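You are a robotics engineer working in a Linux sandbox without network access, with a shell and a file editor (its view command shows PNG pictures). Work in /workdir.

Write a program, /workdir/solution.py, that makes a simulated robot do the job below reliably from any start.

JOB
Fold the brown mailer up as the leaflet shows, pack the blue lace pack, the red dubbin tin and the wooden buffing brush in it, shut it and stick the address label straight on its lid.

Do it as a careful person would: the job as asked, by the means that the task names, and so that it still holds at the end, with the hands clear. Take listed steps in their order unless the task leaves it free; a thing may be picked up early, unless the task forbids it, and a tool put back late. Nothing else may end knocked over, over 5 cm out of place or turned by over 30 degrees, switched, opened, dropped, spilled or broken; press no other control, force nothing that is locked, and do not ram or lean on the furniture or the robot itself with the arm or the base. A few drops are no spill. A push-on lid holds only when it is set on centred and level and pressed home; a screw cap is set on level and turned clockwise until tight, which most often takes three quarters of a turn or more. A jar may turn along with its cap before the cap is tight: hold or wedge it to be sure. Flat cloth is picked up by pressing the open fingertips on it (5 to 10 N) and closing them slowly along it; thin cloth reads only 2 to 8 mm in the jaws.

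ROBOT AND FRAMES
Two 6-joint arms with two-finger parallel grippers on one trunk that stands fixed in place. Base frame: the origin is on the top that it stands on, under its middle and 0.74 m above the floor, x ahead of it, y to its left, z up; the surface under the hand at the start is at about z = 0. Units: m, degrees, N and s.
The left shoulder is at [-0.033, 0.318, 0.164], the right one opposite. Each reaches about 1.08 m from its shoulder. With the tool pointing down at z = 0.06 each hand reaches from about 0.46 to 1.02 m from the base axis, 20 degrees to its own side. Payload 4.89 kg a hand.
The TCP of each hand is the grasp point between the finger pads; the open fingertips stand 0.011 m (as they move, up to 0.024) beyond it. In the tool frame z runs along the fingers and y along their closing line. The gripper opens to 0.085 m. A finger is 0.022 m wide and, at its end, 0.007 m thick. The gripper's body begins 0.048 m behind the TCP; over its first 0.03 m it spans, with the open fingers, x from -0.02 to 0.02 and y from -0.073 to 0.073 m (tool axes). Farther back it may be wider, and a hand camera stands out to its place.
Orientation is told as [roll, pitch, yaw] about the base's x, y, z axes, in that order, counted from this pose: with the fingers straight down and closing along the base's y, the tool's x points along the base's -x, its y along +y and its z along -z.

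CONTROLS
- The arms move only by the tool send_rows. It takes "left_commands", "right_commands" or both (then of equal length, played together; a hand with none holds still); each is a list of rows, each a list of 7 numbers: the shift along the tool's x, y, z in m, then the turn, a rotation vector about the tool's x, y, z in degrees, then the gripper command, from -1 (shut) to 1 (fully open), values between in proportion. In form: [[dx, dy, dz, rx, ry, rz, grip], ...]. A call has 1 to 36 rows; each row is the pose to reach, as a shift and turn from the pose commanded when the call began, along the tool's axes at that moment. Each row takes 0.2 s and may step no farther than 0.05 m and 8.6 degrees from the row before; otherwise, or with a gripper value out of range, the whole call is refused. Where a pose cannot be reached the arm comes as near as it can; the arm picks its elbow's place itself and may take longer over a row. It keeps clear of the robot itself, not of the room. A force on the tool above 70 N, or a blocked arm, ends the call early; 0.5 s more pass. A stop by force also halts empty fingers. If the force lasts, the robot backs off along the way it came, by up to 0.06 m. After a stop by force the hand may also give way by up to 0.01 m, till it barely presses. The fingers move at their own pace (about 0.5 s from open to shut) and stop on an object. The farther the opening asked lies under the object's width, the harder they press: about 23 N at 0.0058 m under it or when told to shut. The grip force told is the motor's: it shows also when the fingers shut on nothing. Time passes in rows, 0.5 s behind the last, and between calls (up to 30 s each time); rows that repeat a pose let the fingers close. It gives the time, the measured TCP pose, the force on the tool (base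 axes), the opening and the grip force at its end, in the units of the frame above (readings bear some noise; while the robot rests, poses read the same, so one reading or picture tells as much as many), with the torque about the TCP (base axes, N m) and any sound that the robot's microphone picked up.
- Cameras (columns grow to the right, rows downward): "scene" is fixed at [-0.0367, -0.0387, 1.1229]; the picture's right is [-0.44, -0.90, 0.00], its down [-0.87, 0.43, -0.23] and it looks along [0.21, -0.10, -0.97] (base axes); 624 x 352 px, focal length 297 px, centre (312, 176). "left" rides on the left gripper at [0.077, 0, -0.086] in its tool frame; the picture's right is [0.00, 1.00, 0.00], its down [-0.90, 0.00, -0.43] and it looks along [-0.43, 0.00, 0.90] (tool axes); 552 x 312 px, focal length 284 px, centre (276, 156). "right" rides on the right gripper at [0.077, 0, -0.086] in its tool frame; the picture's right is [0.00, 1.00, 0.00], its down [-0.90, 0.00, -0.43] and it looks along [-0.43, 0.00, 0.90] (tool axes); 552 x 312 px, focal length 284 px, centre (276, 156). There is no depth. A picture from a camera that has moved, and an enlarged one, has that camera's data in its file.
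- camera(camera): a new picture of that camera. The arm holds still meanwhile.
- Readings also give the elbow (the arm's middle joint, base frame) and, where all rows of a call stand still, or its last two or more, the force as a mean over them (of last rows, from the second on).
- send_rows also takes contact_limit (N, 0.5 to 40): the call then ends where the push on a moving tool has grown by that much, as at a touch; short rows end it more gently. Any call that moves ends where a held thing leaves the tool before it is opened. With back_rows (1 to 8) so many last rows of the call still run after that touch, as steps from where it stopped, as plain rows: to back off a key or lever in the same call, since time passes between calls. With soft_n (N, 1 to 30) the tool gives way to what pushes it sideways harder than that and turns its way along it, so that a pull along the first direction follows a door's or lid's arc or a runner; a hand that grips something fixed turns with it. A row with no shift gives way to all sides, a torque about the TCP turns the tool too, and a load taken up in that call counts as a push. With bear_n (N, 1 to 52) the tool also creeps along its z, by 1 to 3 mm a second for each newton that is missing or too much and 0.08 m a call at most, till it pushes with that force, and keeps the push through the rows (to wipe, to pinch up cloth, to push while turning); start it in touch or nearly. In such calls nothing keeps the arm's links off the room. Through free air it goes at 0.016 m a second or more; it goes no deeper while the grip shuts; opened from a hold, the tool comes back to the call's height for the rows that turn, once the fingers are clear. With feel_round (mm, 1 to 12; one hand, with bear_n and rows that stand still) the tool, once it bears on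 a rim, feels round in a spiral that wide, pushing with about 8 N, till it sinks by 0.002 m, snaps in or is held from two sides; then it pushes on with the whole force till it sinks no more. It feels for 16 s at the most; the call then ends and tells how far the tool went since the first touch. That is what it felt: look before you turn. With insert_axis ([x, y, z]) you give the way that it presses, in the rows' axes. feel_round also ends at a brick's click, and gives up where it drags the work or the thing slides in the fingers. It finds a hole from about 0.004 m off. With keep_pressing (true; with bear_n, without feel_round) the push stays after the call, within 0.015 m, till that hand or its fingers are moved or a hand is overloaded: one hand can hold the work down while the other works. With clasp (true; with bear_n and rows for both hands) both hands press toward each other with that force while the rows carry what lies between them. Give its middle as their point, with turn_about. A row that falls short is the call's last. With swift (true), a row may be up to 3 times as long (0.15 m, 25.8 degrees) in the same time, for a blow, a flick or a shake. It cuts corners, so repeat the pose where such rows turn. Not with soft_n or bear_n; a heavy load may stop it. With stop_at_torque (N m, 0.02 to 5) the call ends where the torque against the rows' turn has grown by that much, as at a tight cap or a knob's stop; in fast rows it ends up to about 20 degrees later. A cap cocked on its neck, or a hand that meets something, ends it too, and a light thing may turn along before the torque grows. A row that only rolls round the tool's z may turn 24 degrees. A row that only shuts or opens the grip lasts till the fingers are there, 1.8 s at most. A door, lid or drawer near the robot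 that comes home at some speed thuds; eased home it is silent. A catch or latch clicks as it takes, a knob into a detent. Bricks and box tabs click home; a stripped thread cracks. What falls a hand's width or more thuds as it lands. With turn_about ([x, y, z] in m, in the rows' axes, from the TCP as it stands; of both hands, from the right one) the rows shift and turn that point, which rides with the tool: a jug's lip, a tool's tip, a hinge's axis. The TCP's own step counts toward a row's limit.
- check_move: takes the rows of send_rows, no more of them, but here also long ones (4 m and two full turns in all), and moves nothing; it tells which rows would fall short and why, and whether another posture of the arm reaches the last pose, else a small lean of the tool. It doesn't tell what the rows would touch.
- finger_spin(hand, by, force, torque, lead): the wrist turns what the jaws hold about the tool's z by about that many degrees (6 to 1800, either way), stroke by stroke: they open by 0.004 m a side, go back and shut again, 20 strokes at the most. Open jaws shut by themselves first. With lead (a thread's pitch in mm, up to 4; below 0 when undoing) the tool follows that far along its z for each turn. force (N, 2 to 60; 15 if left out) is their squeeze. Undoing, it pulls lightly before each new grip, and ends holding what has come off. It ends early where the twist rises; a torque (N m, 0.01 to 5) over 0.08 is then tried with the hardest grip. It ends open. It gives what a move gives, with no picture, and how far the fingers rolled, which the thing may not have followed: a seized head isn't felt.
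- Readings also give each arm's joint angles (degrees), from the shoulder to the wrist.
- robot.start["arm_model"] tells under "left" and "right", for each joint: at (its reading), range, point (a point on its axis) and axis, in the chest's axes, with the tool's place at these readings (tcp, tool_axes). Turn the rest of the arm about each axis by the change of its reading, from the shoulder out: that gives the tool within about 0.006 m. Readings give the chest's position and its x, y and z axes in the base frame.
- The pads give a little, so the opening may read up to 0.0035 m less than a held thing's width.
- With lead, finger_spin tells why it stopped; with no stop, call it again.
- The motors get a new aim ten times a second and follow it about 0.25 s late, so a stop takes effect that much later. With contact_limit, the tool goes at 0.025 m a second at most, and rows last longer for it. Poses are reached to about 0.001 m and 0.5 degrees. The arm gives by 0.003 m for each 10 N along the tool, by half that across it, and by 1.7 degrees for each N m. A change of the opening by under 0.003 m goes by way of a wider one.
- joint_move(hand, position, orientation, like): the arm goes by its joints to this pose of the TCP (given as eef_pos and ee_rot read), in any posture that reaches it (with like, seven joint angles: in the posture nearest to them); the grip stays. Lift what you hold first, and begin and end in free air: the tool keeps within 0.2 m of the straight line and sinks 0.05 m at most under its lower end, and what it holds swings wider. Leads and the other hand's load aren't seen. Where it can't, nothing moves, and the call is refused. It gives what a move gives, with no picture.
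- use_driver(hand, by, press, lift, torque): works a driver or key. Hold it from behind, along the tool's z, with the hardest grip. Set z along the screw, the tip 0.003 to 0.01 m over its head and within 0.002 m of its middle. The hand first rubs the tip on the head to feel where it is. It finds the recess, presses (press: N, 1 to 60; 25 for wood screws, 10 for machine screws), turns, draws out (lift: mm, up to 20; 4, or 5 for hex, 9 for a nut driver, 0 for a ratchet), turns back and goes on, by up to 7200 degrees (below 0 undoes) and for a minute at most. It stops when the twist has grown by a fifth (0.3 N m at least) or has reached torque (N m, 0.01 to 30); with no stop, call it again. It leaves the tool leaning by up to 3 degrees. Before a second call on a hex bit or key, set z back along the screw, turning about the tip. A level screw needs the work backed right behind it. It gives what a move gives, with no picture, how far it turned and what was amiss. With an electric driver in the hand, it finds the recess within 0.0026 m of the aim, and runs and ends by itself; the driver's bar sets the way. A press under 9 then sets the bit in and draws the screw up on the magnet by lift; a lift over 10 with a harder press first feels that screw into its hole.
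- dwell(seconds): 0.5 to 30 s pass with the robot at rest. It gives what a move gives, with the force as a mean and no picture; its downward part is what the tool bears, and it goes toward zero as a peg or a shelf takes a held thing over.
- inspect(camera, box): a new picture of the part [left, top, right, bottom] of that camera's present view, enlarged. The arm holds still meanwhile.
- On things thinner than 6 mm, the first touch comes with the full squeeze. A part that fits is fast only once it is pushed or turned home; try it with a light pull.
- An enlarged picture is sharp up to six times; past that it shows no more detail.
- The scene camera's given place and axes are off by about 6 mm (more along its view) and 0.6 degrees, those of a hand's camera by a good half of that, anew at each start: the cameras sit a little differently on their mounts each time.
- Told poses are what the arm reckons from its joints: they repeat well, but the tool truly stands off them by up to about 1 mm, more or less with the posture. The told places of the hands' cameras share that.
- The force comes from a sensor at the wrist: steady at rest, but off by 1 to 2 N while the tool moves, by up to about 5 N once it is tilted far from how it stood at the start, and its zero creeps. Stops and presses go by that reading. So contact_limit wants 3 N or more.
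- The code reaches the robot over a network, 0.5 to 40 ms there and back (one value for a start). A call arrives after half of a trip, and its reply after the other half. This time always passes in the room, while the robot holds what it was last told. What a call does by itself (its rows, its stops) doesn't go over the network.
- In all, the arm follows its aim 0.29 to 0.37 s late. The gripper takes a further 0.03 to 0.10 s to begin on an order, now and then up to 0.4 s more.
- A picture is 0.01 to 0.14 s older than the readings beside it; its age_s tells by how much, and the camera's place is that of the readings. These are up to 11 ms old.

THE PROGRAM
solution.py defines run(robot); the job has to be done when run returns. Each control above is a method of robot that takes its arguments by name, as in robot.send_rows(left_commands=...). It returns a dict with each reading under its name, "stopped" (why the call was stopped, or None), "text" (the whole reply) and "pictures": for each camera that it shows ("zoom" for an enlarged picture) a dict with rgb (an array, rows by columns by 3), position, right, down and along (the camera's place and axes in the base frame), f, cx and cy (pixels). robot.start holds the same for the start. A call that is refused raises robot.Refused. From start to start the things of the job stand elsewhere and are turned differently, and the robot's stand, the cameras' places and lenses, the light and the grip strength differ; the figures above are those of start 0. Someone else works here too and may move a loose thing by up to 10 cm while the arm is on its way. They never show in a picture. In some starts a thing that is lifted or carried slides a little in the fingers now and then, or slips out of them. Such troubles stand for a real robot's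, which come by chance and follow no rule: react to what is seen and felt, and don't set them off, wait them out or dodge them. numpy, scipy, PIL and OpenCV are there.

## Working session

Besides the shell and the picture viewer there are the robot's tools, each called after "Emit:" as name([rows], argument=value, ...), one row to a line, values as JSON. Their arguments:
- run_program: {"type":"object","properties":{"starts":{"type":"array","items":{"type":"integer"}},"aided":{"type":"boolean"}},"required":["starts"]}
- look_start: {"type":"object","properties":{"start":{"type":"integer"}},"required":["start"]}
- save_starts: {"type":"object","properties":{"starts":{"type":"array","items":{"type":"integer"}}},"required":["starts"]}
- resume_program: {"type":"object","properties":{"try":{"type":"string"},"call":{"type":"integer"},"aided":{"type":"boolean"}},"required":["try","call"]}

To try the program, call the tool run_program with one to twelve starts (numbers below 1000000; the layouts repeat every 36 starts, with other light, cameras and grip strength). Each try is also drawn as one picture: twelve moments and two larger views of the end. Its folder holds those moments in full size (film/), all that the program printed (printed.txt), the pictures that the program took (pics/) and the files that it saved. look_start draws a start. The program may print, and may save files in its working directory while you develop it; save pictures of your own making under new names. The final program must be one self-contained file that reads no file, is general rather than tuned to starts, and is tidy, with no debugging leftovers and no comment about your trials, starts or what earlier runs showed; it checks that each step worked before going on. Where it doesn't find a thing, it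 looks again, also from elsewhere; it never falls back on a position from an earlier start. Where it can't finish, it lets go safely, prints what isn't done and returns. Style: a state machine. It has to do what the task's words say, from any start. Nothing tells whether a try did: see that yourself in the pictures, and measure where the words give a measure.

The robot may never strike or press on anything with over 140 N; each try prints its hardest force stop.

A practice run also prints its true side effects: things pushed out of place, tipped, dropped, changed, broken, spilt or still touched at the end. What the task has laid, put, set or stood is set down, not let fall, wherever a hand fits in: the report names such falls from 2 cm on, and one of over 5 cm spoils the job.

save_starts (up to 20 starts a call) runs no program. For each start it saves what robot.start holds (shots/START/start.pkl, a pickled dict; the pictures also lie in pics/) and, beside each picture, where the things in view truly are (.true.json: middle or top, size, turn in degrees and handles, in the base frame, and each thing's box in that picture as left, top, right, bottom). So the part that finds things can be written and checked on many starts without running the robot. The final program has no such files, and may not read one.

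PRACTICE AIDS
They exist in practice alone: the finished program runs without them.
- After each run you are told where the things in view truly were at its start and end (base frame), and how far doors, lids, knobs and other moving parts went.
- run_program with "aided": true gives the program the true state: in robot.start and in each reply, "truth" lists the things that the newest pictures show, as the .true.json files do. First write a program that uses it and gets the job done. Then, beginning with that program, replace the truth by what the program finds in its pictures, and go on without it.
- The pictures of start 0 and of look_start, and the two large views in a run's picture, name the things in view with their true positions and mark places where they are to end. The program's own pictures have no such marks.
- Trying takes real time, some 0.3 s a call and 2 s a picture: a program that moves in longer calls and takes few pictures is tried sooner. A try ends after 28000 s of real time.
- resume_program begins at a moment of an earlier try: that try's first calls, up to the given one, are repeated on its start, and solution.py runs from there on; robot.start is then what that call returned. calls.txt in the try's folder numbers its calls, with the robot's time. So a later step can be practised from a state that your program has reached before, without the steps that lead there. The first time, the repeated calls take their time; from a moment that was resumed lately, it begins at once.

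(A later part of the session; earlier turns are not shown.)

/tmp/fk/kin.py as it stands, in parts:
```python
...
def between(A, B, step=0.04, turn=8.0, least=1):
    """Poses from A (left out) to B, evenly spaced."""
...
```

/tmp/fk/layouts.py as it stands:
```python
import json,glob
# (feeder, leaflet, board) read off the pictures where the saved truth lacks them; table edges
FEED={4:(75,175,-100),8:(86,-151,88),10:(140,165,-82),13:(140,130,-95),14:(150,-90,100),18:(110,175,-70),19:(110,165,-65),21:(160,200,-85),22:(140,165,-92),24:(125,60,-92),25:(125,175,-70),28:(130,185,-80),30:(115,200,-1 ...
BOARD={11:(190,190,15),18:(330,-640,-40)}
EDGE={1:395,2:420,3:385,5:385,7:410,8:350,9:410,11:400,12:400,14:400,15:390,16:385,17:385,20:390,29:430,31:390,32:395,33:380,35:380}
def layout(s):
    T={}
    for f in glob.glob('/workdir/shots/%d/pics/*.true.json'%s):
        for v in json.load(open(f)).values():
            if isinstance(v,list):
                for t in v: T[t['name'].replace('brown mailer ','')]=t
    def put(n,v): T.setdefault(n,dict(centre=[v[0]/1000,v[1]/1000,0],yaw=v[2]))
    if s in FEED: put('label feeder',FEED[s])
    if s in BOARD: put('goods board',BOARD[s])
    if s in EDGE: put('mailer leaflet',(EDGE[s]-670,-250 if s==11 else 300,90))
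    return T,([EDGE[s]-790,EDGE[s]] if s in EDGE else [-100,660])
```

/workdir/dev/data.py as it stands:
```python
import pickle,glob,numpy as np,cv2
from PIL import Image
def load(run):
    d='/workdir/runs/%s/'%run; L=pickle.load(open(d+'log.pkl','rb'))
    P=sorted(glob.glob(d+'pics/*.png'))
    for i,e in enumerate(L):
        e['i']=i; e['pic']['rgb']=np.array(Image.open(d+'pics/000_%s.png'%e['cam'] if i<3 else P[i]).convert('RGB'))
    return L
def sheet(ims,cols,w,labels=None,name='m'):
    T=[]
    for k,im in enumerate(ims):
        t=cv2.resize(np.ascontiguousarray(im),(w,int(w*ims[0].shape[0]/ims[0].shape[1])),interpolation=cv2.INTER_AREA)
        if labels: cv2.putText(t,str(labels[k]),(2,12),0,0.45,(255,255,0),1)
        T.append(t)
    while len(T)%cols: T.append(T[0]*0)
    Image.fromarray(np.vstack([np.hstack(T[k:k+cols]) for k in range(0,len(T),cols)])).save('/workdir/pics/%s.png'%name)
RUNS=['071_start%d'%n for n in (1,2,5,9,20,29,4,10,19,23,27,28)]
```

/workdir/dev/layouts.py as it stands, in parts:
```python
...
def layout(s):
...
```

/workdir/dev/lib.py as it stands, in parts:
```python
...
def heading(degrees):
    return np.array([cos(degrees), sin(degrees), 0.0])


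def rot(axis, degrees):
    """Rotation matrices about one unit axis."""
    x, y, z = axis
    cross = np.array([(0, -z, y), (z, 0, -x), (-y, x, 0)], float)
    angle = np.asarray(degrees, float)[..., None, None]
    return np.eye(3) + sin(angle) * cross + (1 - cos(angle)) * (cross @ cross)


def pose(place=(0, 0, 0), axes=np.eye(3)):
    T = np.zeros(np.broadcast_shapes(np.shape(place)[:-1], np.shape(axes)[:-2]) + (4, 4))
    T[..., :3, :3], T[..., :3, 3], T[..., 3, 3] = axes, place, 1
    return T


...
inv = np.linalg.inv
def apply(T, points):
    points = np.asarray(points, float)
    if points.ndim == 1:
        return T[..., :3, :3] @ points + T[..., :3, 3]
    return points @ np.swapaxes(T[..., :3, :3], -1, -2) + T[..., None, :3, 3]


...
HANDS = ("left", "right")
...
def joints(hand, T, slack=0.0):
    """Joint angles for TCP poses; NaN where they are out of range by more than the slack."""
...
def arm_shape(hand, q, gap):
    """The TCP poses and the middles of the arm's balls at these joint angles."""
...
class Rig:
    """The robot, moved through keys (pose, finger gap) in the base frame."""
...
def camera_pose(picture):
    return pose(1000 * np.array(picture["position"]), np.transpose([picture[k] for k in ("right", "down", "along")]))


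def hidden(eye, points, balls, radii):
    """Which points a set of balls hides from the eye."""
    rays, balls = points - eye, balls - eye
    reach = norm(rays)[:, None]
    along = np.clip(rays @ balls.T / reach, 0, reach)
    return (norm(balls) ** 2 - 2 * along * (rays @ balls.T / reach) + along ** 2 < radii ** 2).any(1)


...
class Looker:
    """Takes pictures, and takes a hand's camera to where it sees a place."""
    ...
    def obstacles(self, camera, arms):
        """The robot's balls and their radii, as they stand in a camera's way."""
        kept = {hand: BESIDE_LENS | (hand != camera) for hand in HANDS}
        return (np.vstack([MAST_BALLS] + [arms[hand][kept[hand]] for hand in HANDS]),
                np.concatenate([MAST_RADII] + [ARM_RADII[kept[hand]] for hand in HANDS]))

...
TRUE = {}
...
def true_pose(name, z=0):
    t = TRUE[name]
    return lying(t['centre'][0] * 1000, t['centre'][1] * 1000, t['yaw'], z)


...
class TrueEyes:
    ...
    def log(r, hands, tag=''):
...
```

View /workdir/pics/m.png

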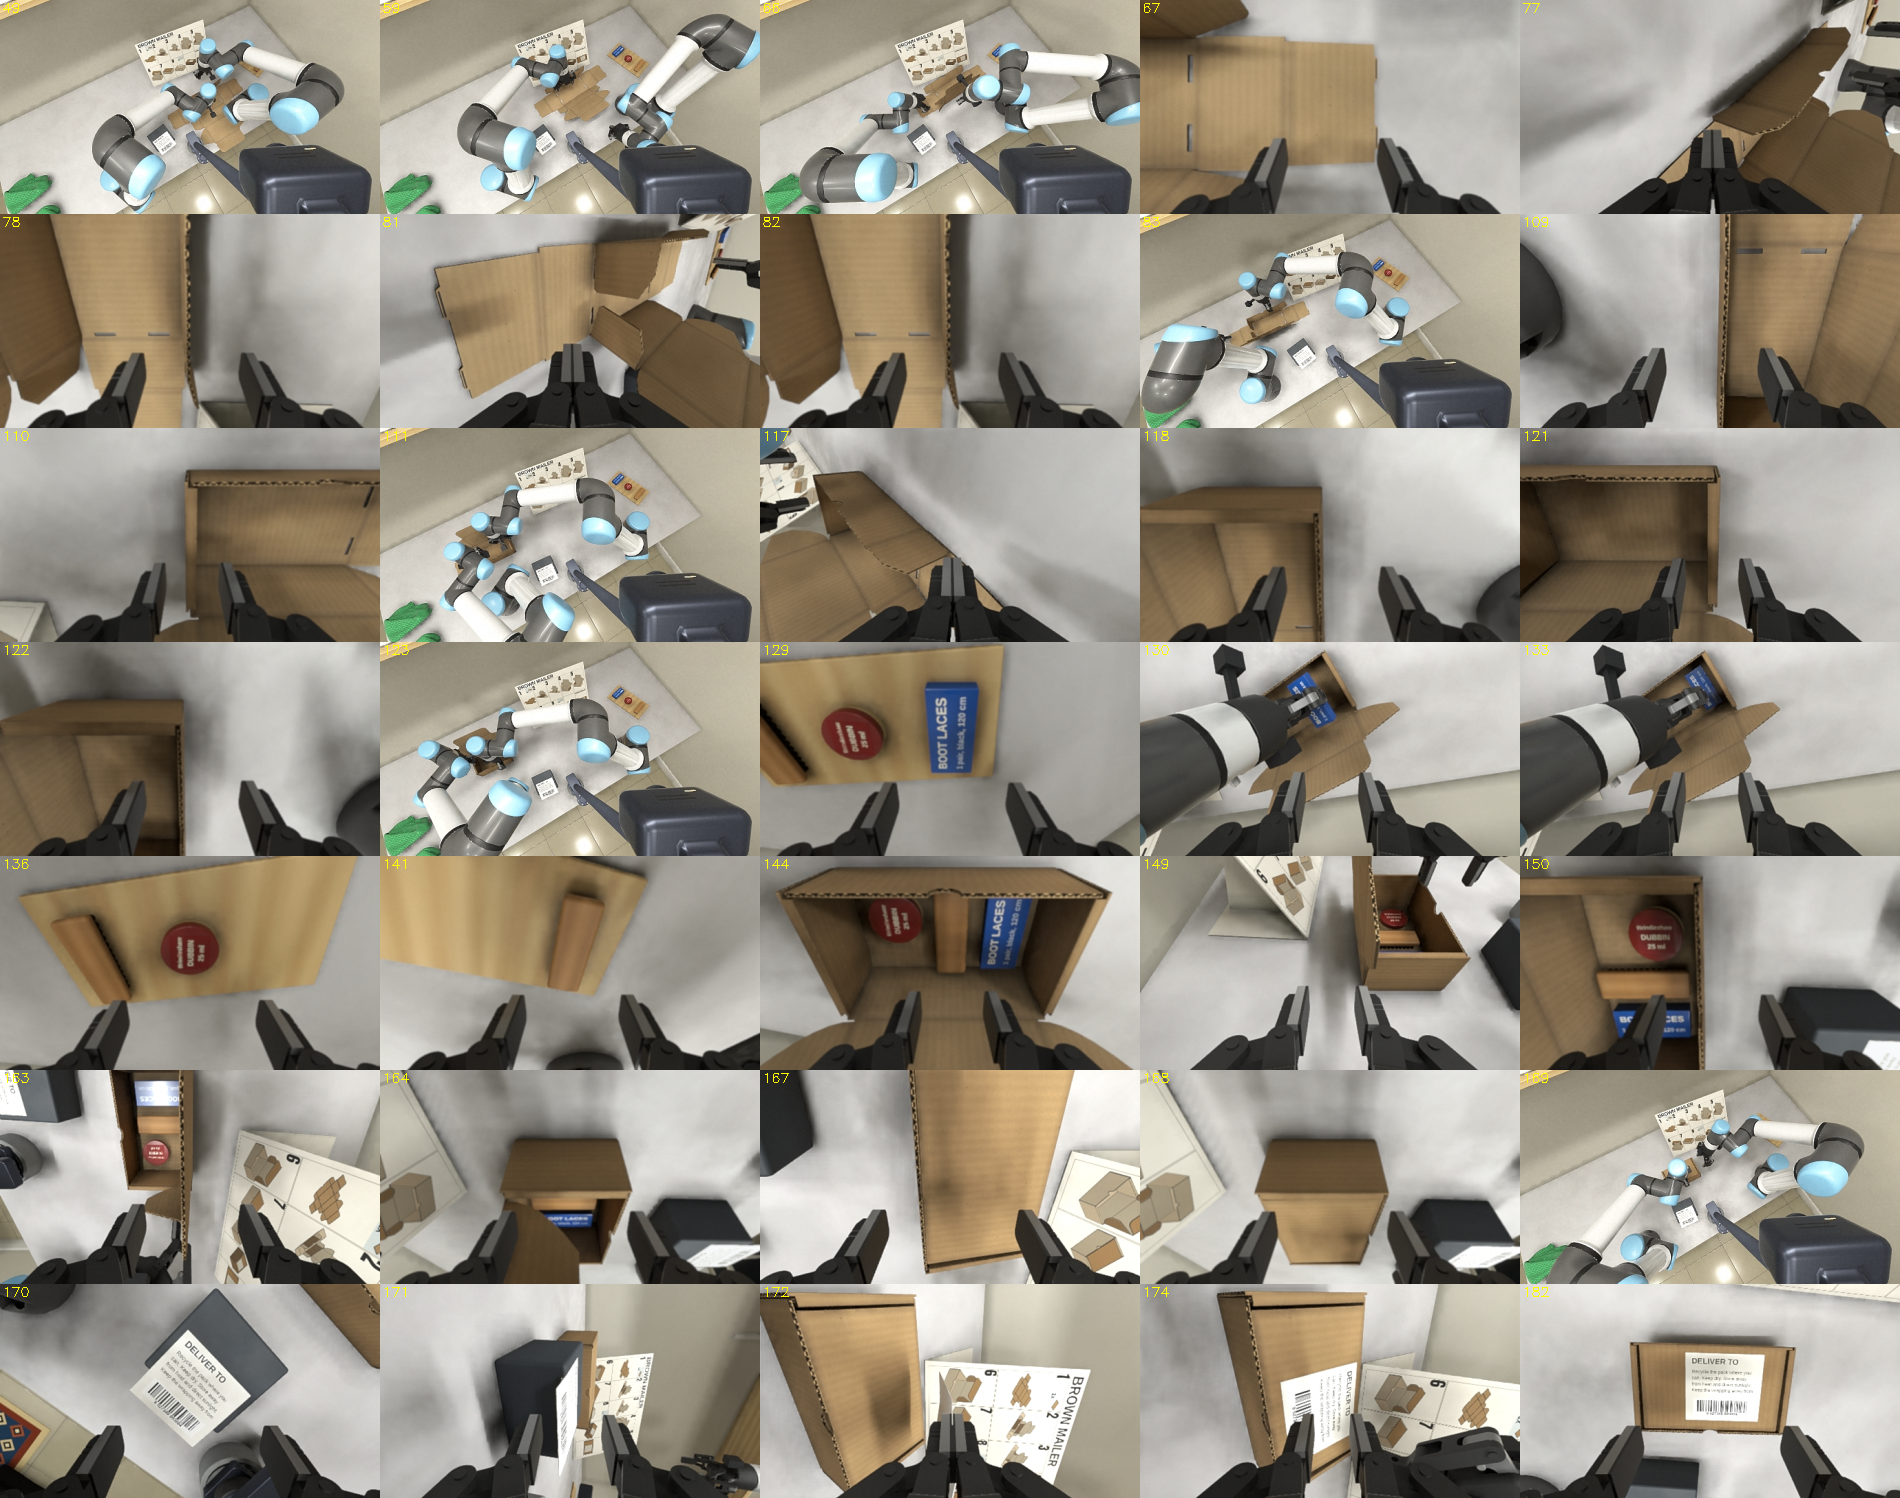

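```bash
cd /workdir/dev
cat > /tmp/t.py <<'E'
import sys; sys.path.insert(0,'/workdir/dev')
from lib import *
from data import *
import json,os
from layouts import layout
R={}
for n in range(77):
    if n==37: continue
    st=pickle.load(open('/workdir/shots/%d/start.pkl'%n,'rb')); T,(table,walls)=layout(n%36); TRUE.clear(); TRUE.update(T)
    class F: start=st
    rig=Rig(F,None); lk=Looker(rig,None); arms={h:arm_shape(h,joints(h,rig.aim[h],30),85)[1] for h in HANDS}
    g=lambda xs,ys,z=0: np.array([(x,y,z) for x in xs for y in ys],float)
    S={'table':g(np.linspace(*table[:,0],12)[1:-1],np.linspace(*table[:,1],20)[2:-2]),
       'wall':g([table[1,0]+120 if table[1,0]>550 else table[0,0]-120],np.linspace(-700,700,30)),'floor':g([table[1,0]+120 if table[1,0]<550 else table[0,0]-120],np.linspace(-700,700,30))}
    for k,name,p in (('card','brown mailer',g(range(-80,81,20),range(-120,300,20),3)),('board','goods board',g((-60,-30,0,30,60),(-48,-42,42,48),9)),('brush','wooden buffing brush',g(range(-35,36,10),(-5,0,5),19)),
       ('tin','red dubbin tin',np.array([19*heading(a)+18*Z for a in range(0,360,20)])),('pack','blue lace pack',g(range(-35,36,10),(-12,0,12),17)),('feeder','label feeder',g(range(-45,46,15),(25,35,45),75)),('label','label feeder',g(range(-40,41,10),(-70,-50,-30,-10),75)),
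       ('leaflet','mailer leaflet',apply(pose((0,-96,0),rot(X,-25)),g(range(-190,191,20),range(10,280,20))[:,[0,2,1]]))):
        if name in T and 'guess' not in T[name]: S[k]=apply(true_pose(name),p)
    for cam,p in st['pictures'].items():
        C=camera_pose(p); im=cv2.GaussianBlur(p['rgb'],(0,0),0.8).astype(float); r={}
        for k,P in S.items():
            q=apply(inv(C),P); uv=q[:,:2]/q[:,2:]*p['f']+(p['cx'],p['cy']); ok=(q[:,2]>0)&(uv>2).all(1)&(uv<(im.shape[1]-2,im.shape[0]-2)).all(1)&~hidden(C[:3,3],P,*lk.obstacles(cam,arms))
            if ok.sum()>8:
                c=im[uv[ok,1].astype(int),uv[ok,0].astype(int)]; l=np.log(c+8); r[k]=np.median(np.c_[100*(l[:,0]-l[:,1]),100*(l[:,1]-l[:,2]),c[:,1]],0)
        if 'table' in r:
            for k in r: R.setdefault(k,[]).append(np.r_[r[k],r[k][:2]-r['table'][:2],100*r[k][2]/r['table'][2]])
for k,v in R.items(): print(k,len(v),' | '.join(str(np.percentile(np.array(v)[:,j],[2,10,50,90,98]).round().astype(int)) for j in range(6)))
E
python /tmp/t.py; cat /tmp/survey.txt
```

```text
table 164 [-3  0  3  7 11] | [-2  0  4  9 16] | [135 144 168 193 210] | [0 0 0 0 0] | [0 0 0 0 0] | [100 100 100 100 100]
wall 105 [-1  1  4  9 11] | [ 3  6 10 15 18] | [106 121 153 189 216] | [0 0 1 2 3] | [1 3 6 8 9] | [ 68  74  89 108 128]
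floor 74 [ 0  3  6 10 12] | [ 9 12 16 22 24] | [ 73  98 140 164 173] | [1 2 3 5 6] | [ 6  9 14 16 17] | [43 61 82 91 98]
card 102 [10 14 17 21 24] | [23 26 30 34 37] | [115 126 139 157 168] | [ 0 13 14 14 15] | [ 1 24 26 27 27] | [74 76 82 89 98]
feeder 71 [-8 -6 -2  2  4] | [-8 -6 -2  3  5] | [ 66  74  86 104 144] | [-8 -7 -5 -4 -2] | [-11  -7  -5  -4  -2] | [42 46 52 57 81]
label 74 [-8 -1  0  4  5] | [-4  0  2  5  7] | [180 198 229 247 251] | [-10  -5  -2  -1   1] | [-8 -5 -2  1  2] | [102 123 134 145 155]
leaflet 90 [ 0  2  4  8 11] | [ 3  5  9 12 14] | [157 162 187 206 232] | [0 0 1 2 2] | [0 1 5 5 6] | [ 92 100 110 125 134]
board 95 [ 6 12 17 21 23] | [11 25 34 39 41] | [ 92 104 131 150 163] | [-1  8 14 16 18] | [ 5 14 30 32 33] | [ 56  65  78  93 100]
brush 85 [ 1 19 28 33 35] | [ 5 32 41 48 50] | [ 72  78 106 130 143] | [-5 15 26 28 28] | [ 0 19 38 42 43] | [45 51 64 79 90]
tin 90 [ 2 26 57 77 88] | [ 0  4 15 32 36] | [ 36  42  62  94 118] | [-2 23 53 74 86] | [-17  -1  10  27  31] | [24 28 37 56 73]
pack 92 [-51 -39 -21 -11   4] | [-55 -48 -32 -17   2] | [ 63  72  94 116 153] | [-54 -45 -25 -15   0] | [-62 -53 -37 -19  -2] | [40 45 57 74 99]
```

```bash
ps aux --sort=-%cpu | head -4 | cut -c1-150; cat /tmp/survey.txt; ls -la /tmp/fail*.pkl | tail -8
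```

```text
USER       PID %CPU %MEM    VSZ   RSS TTY      STAT START   TIME COMMAND
-rw-r--r-- 1 agent agent  3000 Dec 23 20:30 /tmp/fail31.pkl
-rw-r--r-- 1 agent agent 13466 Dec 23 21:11 /tmp/fail32.pkl
-rw-r--r-- 1 agent agent  7951 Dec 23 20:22 /tmp/fail34.pkl
-rw-r--r-- 1 agent agent  3254 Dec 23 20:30 /tmp/fail35.pkl
-rw-r--r-- 1 agent agent  3856 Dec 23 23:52 /tmp/fail4.pkl
-rw-r--r-- 1 agent agent  3839 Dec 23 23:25 /tmp/fail5.pkl
-rw-r--r-- 1 agent agent  7077 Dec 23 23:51 /tmp/fail6.pkl
-rw-r--r-- 1 agent agent  3295 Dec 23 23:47 /tmp/fail9.pkl
```

```bash
cd /workdir/dev; cat > /tmp/t.py <<'E'
import sys; sys.path.insert(0,'/workdir/dev')
from lib import *
from data import *
from layouts import layout
import json
C=[]; sizes={}
for n in range(77):
    if n==37: continue
    st=pickle.load(open('/workdir/shots/%d/start.pkl'%n,'rb')); T,_=layout(n%36); TRUE.clear(); TRUE.update(T)
    for f in glob.glob('/workdir/shots/%d/pics/*.true.json'%n):
        J=json.load(open(f))
        for t in (J if isinstance(J,list) else J['things']): sizes.setdefault(t['name'],set()).add(str(t.get('size')))
    if 'guess' in T['mailer leaflet']: continue
    F=true_pose('mailer leaflet')@pose((0,-96,0),rot(X,-25)); xs,zs=np.meshgrid(np.arange(-230,230),np.arange(320,-20,-1)); P=apply(F,np.stack([xs,0*xs,zs],-1).reshape(-1,3))
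    for cam,p in st['pictures'].items():
        if cam=='scene': continue
        q=apply(inv(camera_pose(p)),P); uv=np.float32(q[:,:2]/q[:,2:]*p['f']+(p['cx']-.5,p['cy']-.5)).reshape(*xs.shape,2)
        im=cv2.remap(p['rgb'],uv[...,0],uv[...,1],1); C.append(((im.sum(-1)>200).mean(),n,im))
for r in RUNS:
    for e in load(r)[3:20]:
        TRUE.clear(); TRUE.update(e['true']); p=e['pic']
        if 'guess' in TRUE['mailer leaflet'] or e['cam']=='scene': continue
        P=apply(true_pose('mailer leaflet')@pose((0,-96,0),rot(X,-25)),np.stack([xs,0*xs,zs],-1).reshape(-1,3))
        q=apply(inv(camera_pose(p)),P); uv=np.float32(q[:,:2]/q[:,2:]*p['f']+(p['cx']-.5,p['cy']-.5)).reshape(*xs.shape,2)
        im=cv2.remap(p['rgb'],uv[...,0],uv[...,1],1); C.append(((im.sum(-1)>200).mean(),r,im))
C.sort(key=lambda c:-c[0]); sheet([c[2] for c in C[:12]],4,460,[c[1] for c in C[:12]])
print({k:v for k,v in sizes.items() if 'mailer ' not in k or 'leaf' in k})
E
python /tmp/t.py; cat /tmp/survey.txt
```

```text
{'brown mailer': {'[0.206, 0.118, 0.003]'}, 'blue lace pack': {'[0.09, 0.042, 0.017]'}, 'red dubbin tin': {'[0.053, 0.053, 0.018]'}, 'wooden buffing brush': {'[0.1, 0.034, 0.019]'}, 'address label': {'[0.1, 0.092, 0.0]'}, 'mailer leaflet': {'[0.42, 0.193, 0.265]'}, 'label feeder': {'[0.12, 0.118, 0.075]'}, 'goods board': {'[0.14, 0.27, 0.009]'}}
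19: l_74,-269,-111 l@48,-274,-101 l@45,-236,-71 l_22,-168,-66 FRr331 r>282,-208,78 LIr284 r_282,-168,78 r>302,-88,90 BAr70 l>402,312,-90 SIl245 r>382,192,78 SIl645 r>342,252,-90 SIr245 r>342,252,-66 PAr96 PAr0 PAr0 r>282,12,-90 WIl0 WIr20 r>342,72,-150 SHl0 LAl251 SMl0 sim 613 cpu 95
23: l@68,-207,-77 l@49,-212,-77 l_39,-170,-74 FRr577 r>319,-130,94 LIr275 r>299,-90,82 BAr50 r>399,350,82 SIl645 r>459,470,46 r_459,490,46 l>399,350,-86 SIl245 r>359,350,-86 SIr247 r>379,310,-74 PAr0 PAr59 PAr0 WIl0 r>339,110,58 WIl0 SHr0 l@322,121,58 LAl162 SMl1 sim 597 cpu 84
```

View /workdir/pics/m.png

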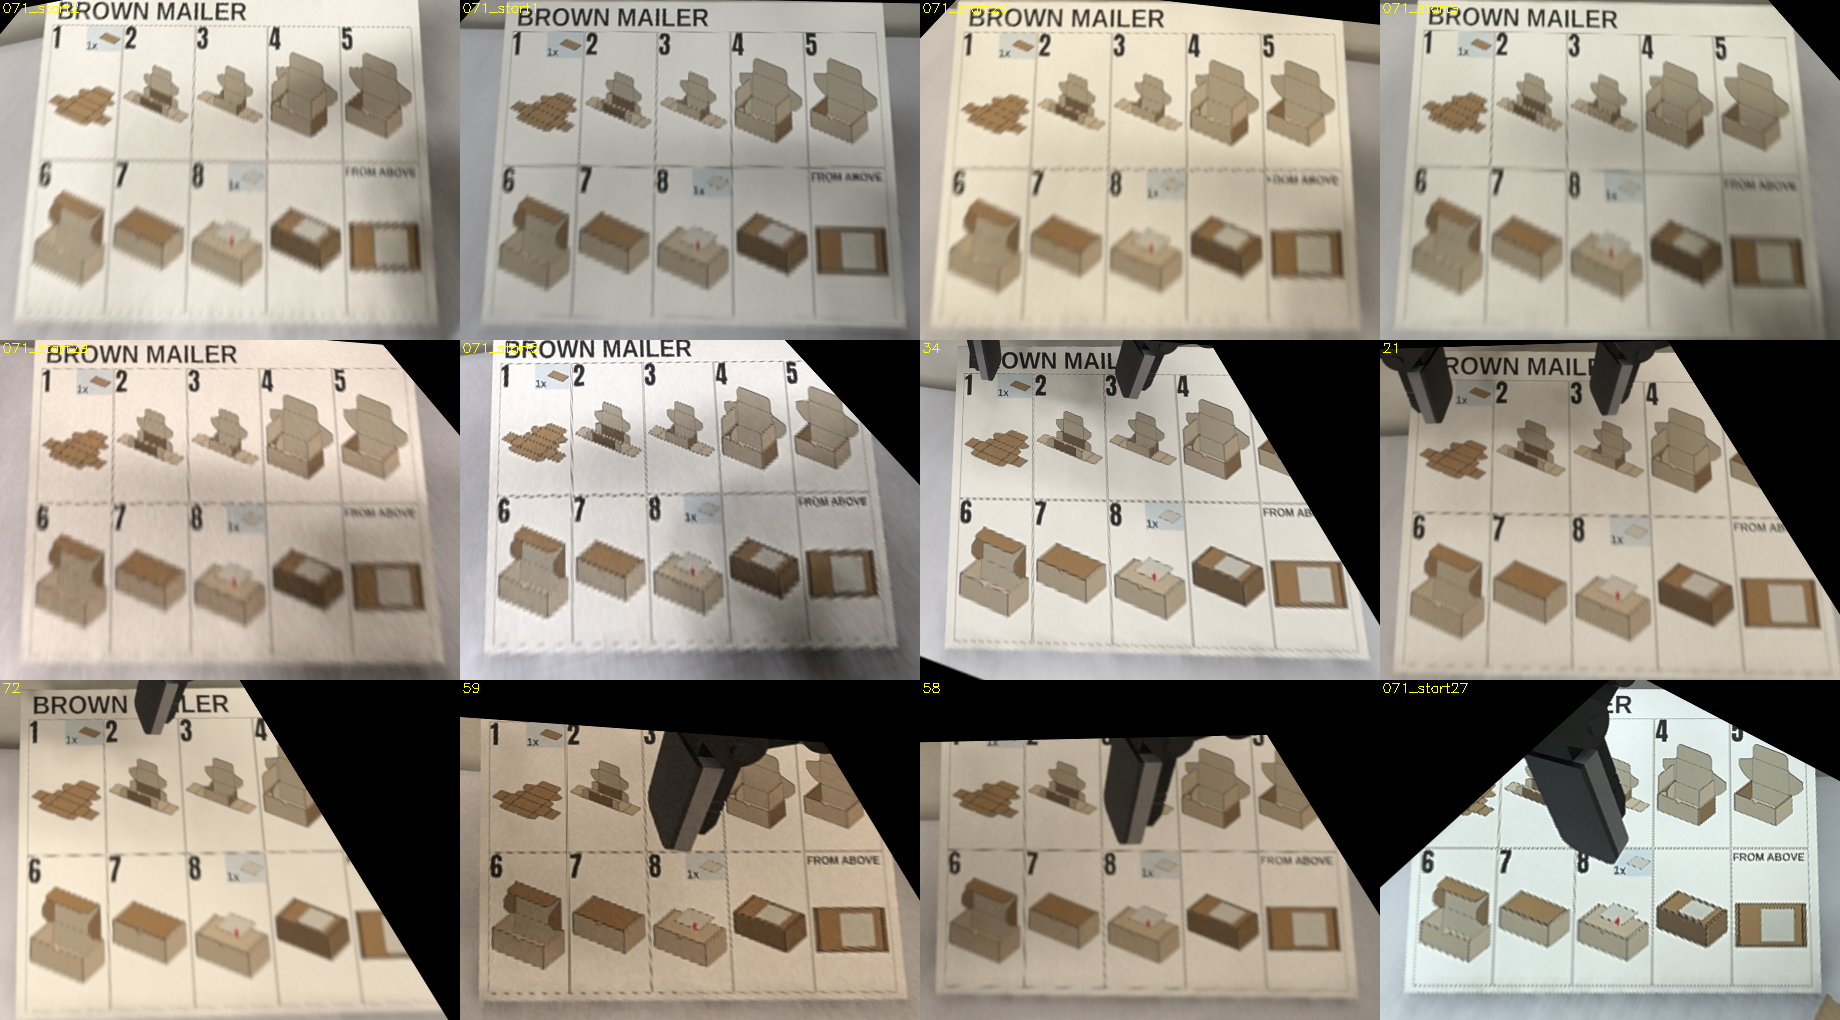

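```bash
cd /workdir/dev; cat > /tmp/t.py <<'E'
import sys; sys.path.insert(0,'/workdir/dev')
from lib import *
from data import *
V=[]
def rect(p,M,lean,y0,step=1):
    xs,zs=np.meshgrid(np.arange(-230,230,step),np.arange(350,-20,-step)); P=apply(M@pose((0,y0,0),rot(X,-lean)),np.stack([xs,0*xs,zs],-1).reshape(-1,3))
    q=apply(inv(camera_pose(p)),P); uv=np.float32(q[:,:2]/q[:,2:]*p['f']+(p['cx']-.5,p['cy']-.5)).reshape(*xs.shape,2)
    return cv2.remap(p['rgb'],uv[...,0],uv[...,1],1)
for r in RUNS:
    for e in load(r)[0:20]:
        TRUE.clear(); TRUE.update(e['true']); p=e['pic']
        if 'guess' in TRUE['mailer leaflet']: continue
        M=true_pose('mailer leaflet')
        if (rect(p,M,30,-96,4).sum(-1)>250).mean()>0.5: V.append((p,M))
print(len(V))
def stack(lean,y0,step):
    S=np.array([rect(p,M,lean,y0,step) for p,M in V],float); S[S.sum(-1)<120]=np.nan
    return S/np.nanpercentile(S,70,axis=(1,2),keepdims=True)
import warnings; warnings.simplefilter('ignore')
res={}
for lean in (30,33,35,37,39):
    for y0 in (-100,-96,-92):
        S=stack(lean,y0,3)[:,14:-10,10:-10,2]; res[lean,y0]=np.nanmean(np.minimum(np.abs(S-np.nanmedian(S,0)),0.3)).round(4)
print({k:float(v) for k,v in res.items()}); b=min(res,key=res.get); print(b)
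im=np.uint8(np.clip(np.nan_to_num(np.nanmedian(stack(*b,1),0))*220,0,255)); im=cv2.resize(im,None,fx=2,fy=2)
for x in range(-200,201,50): cv2.putText(im,'|%d'%x,(2*(x+230),735),0,0.4,(255,0,0))
for z in range(0,350,25): cv2.putText(im,'_%d'%z,(0,2*(350-z)),0,0.4,(255,0,0))
Image.fromarray(im).save('/workdir/pics/m.png')
E
python /tmp/t.py
```

```text
32
{(30, -100): 0.115, (30, -96): 0.1139, (30, -92): 0.1153, (33, -100): 0.1152, (33, -96): 0.1165, (33, -92): 0.1183, (35, -100): 0.117, (35, -96): 0.1186, (35, -92): 0.1208, (37, -100): 0.1195, (37, -96): 0.1211, (37, -92): 0.1232, (39, -100): 0.1218, (39, -96): 0.1237, (39, -92): 0.1259}
(30, -96)
```

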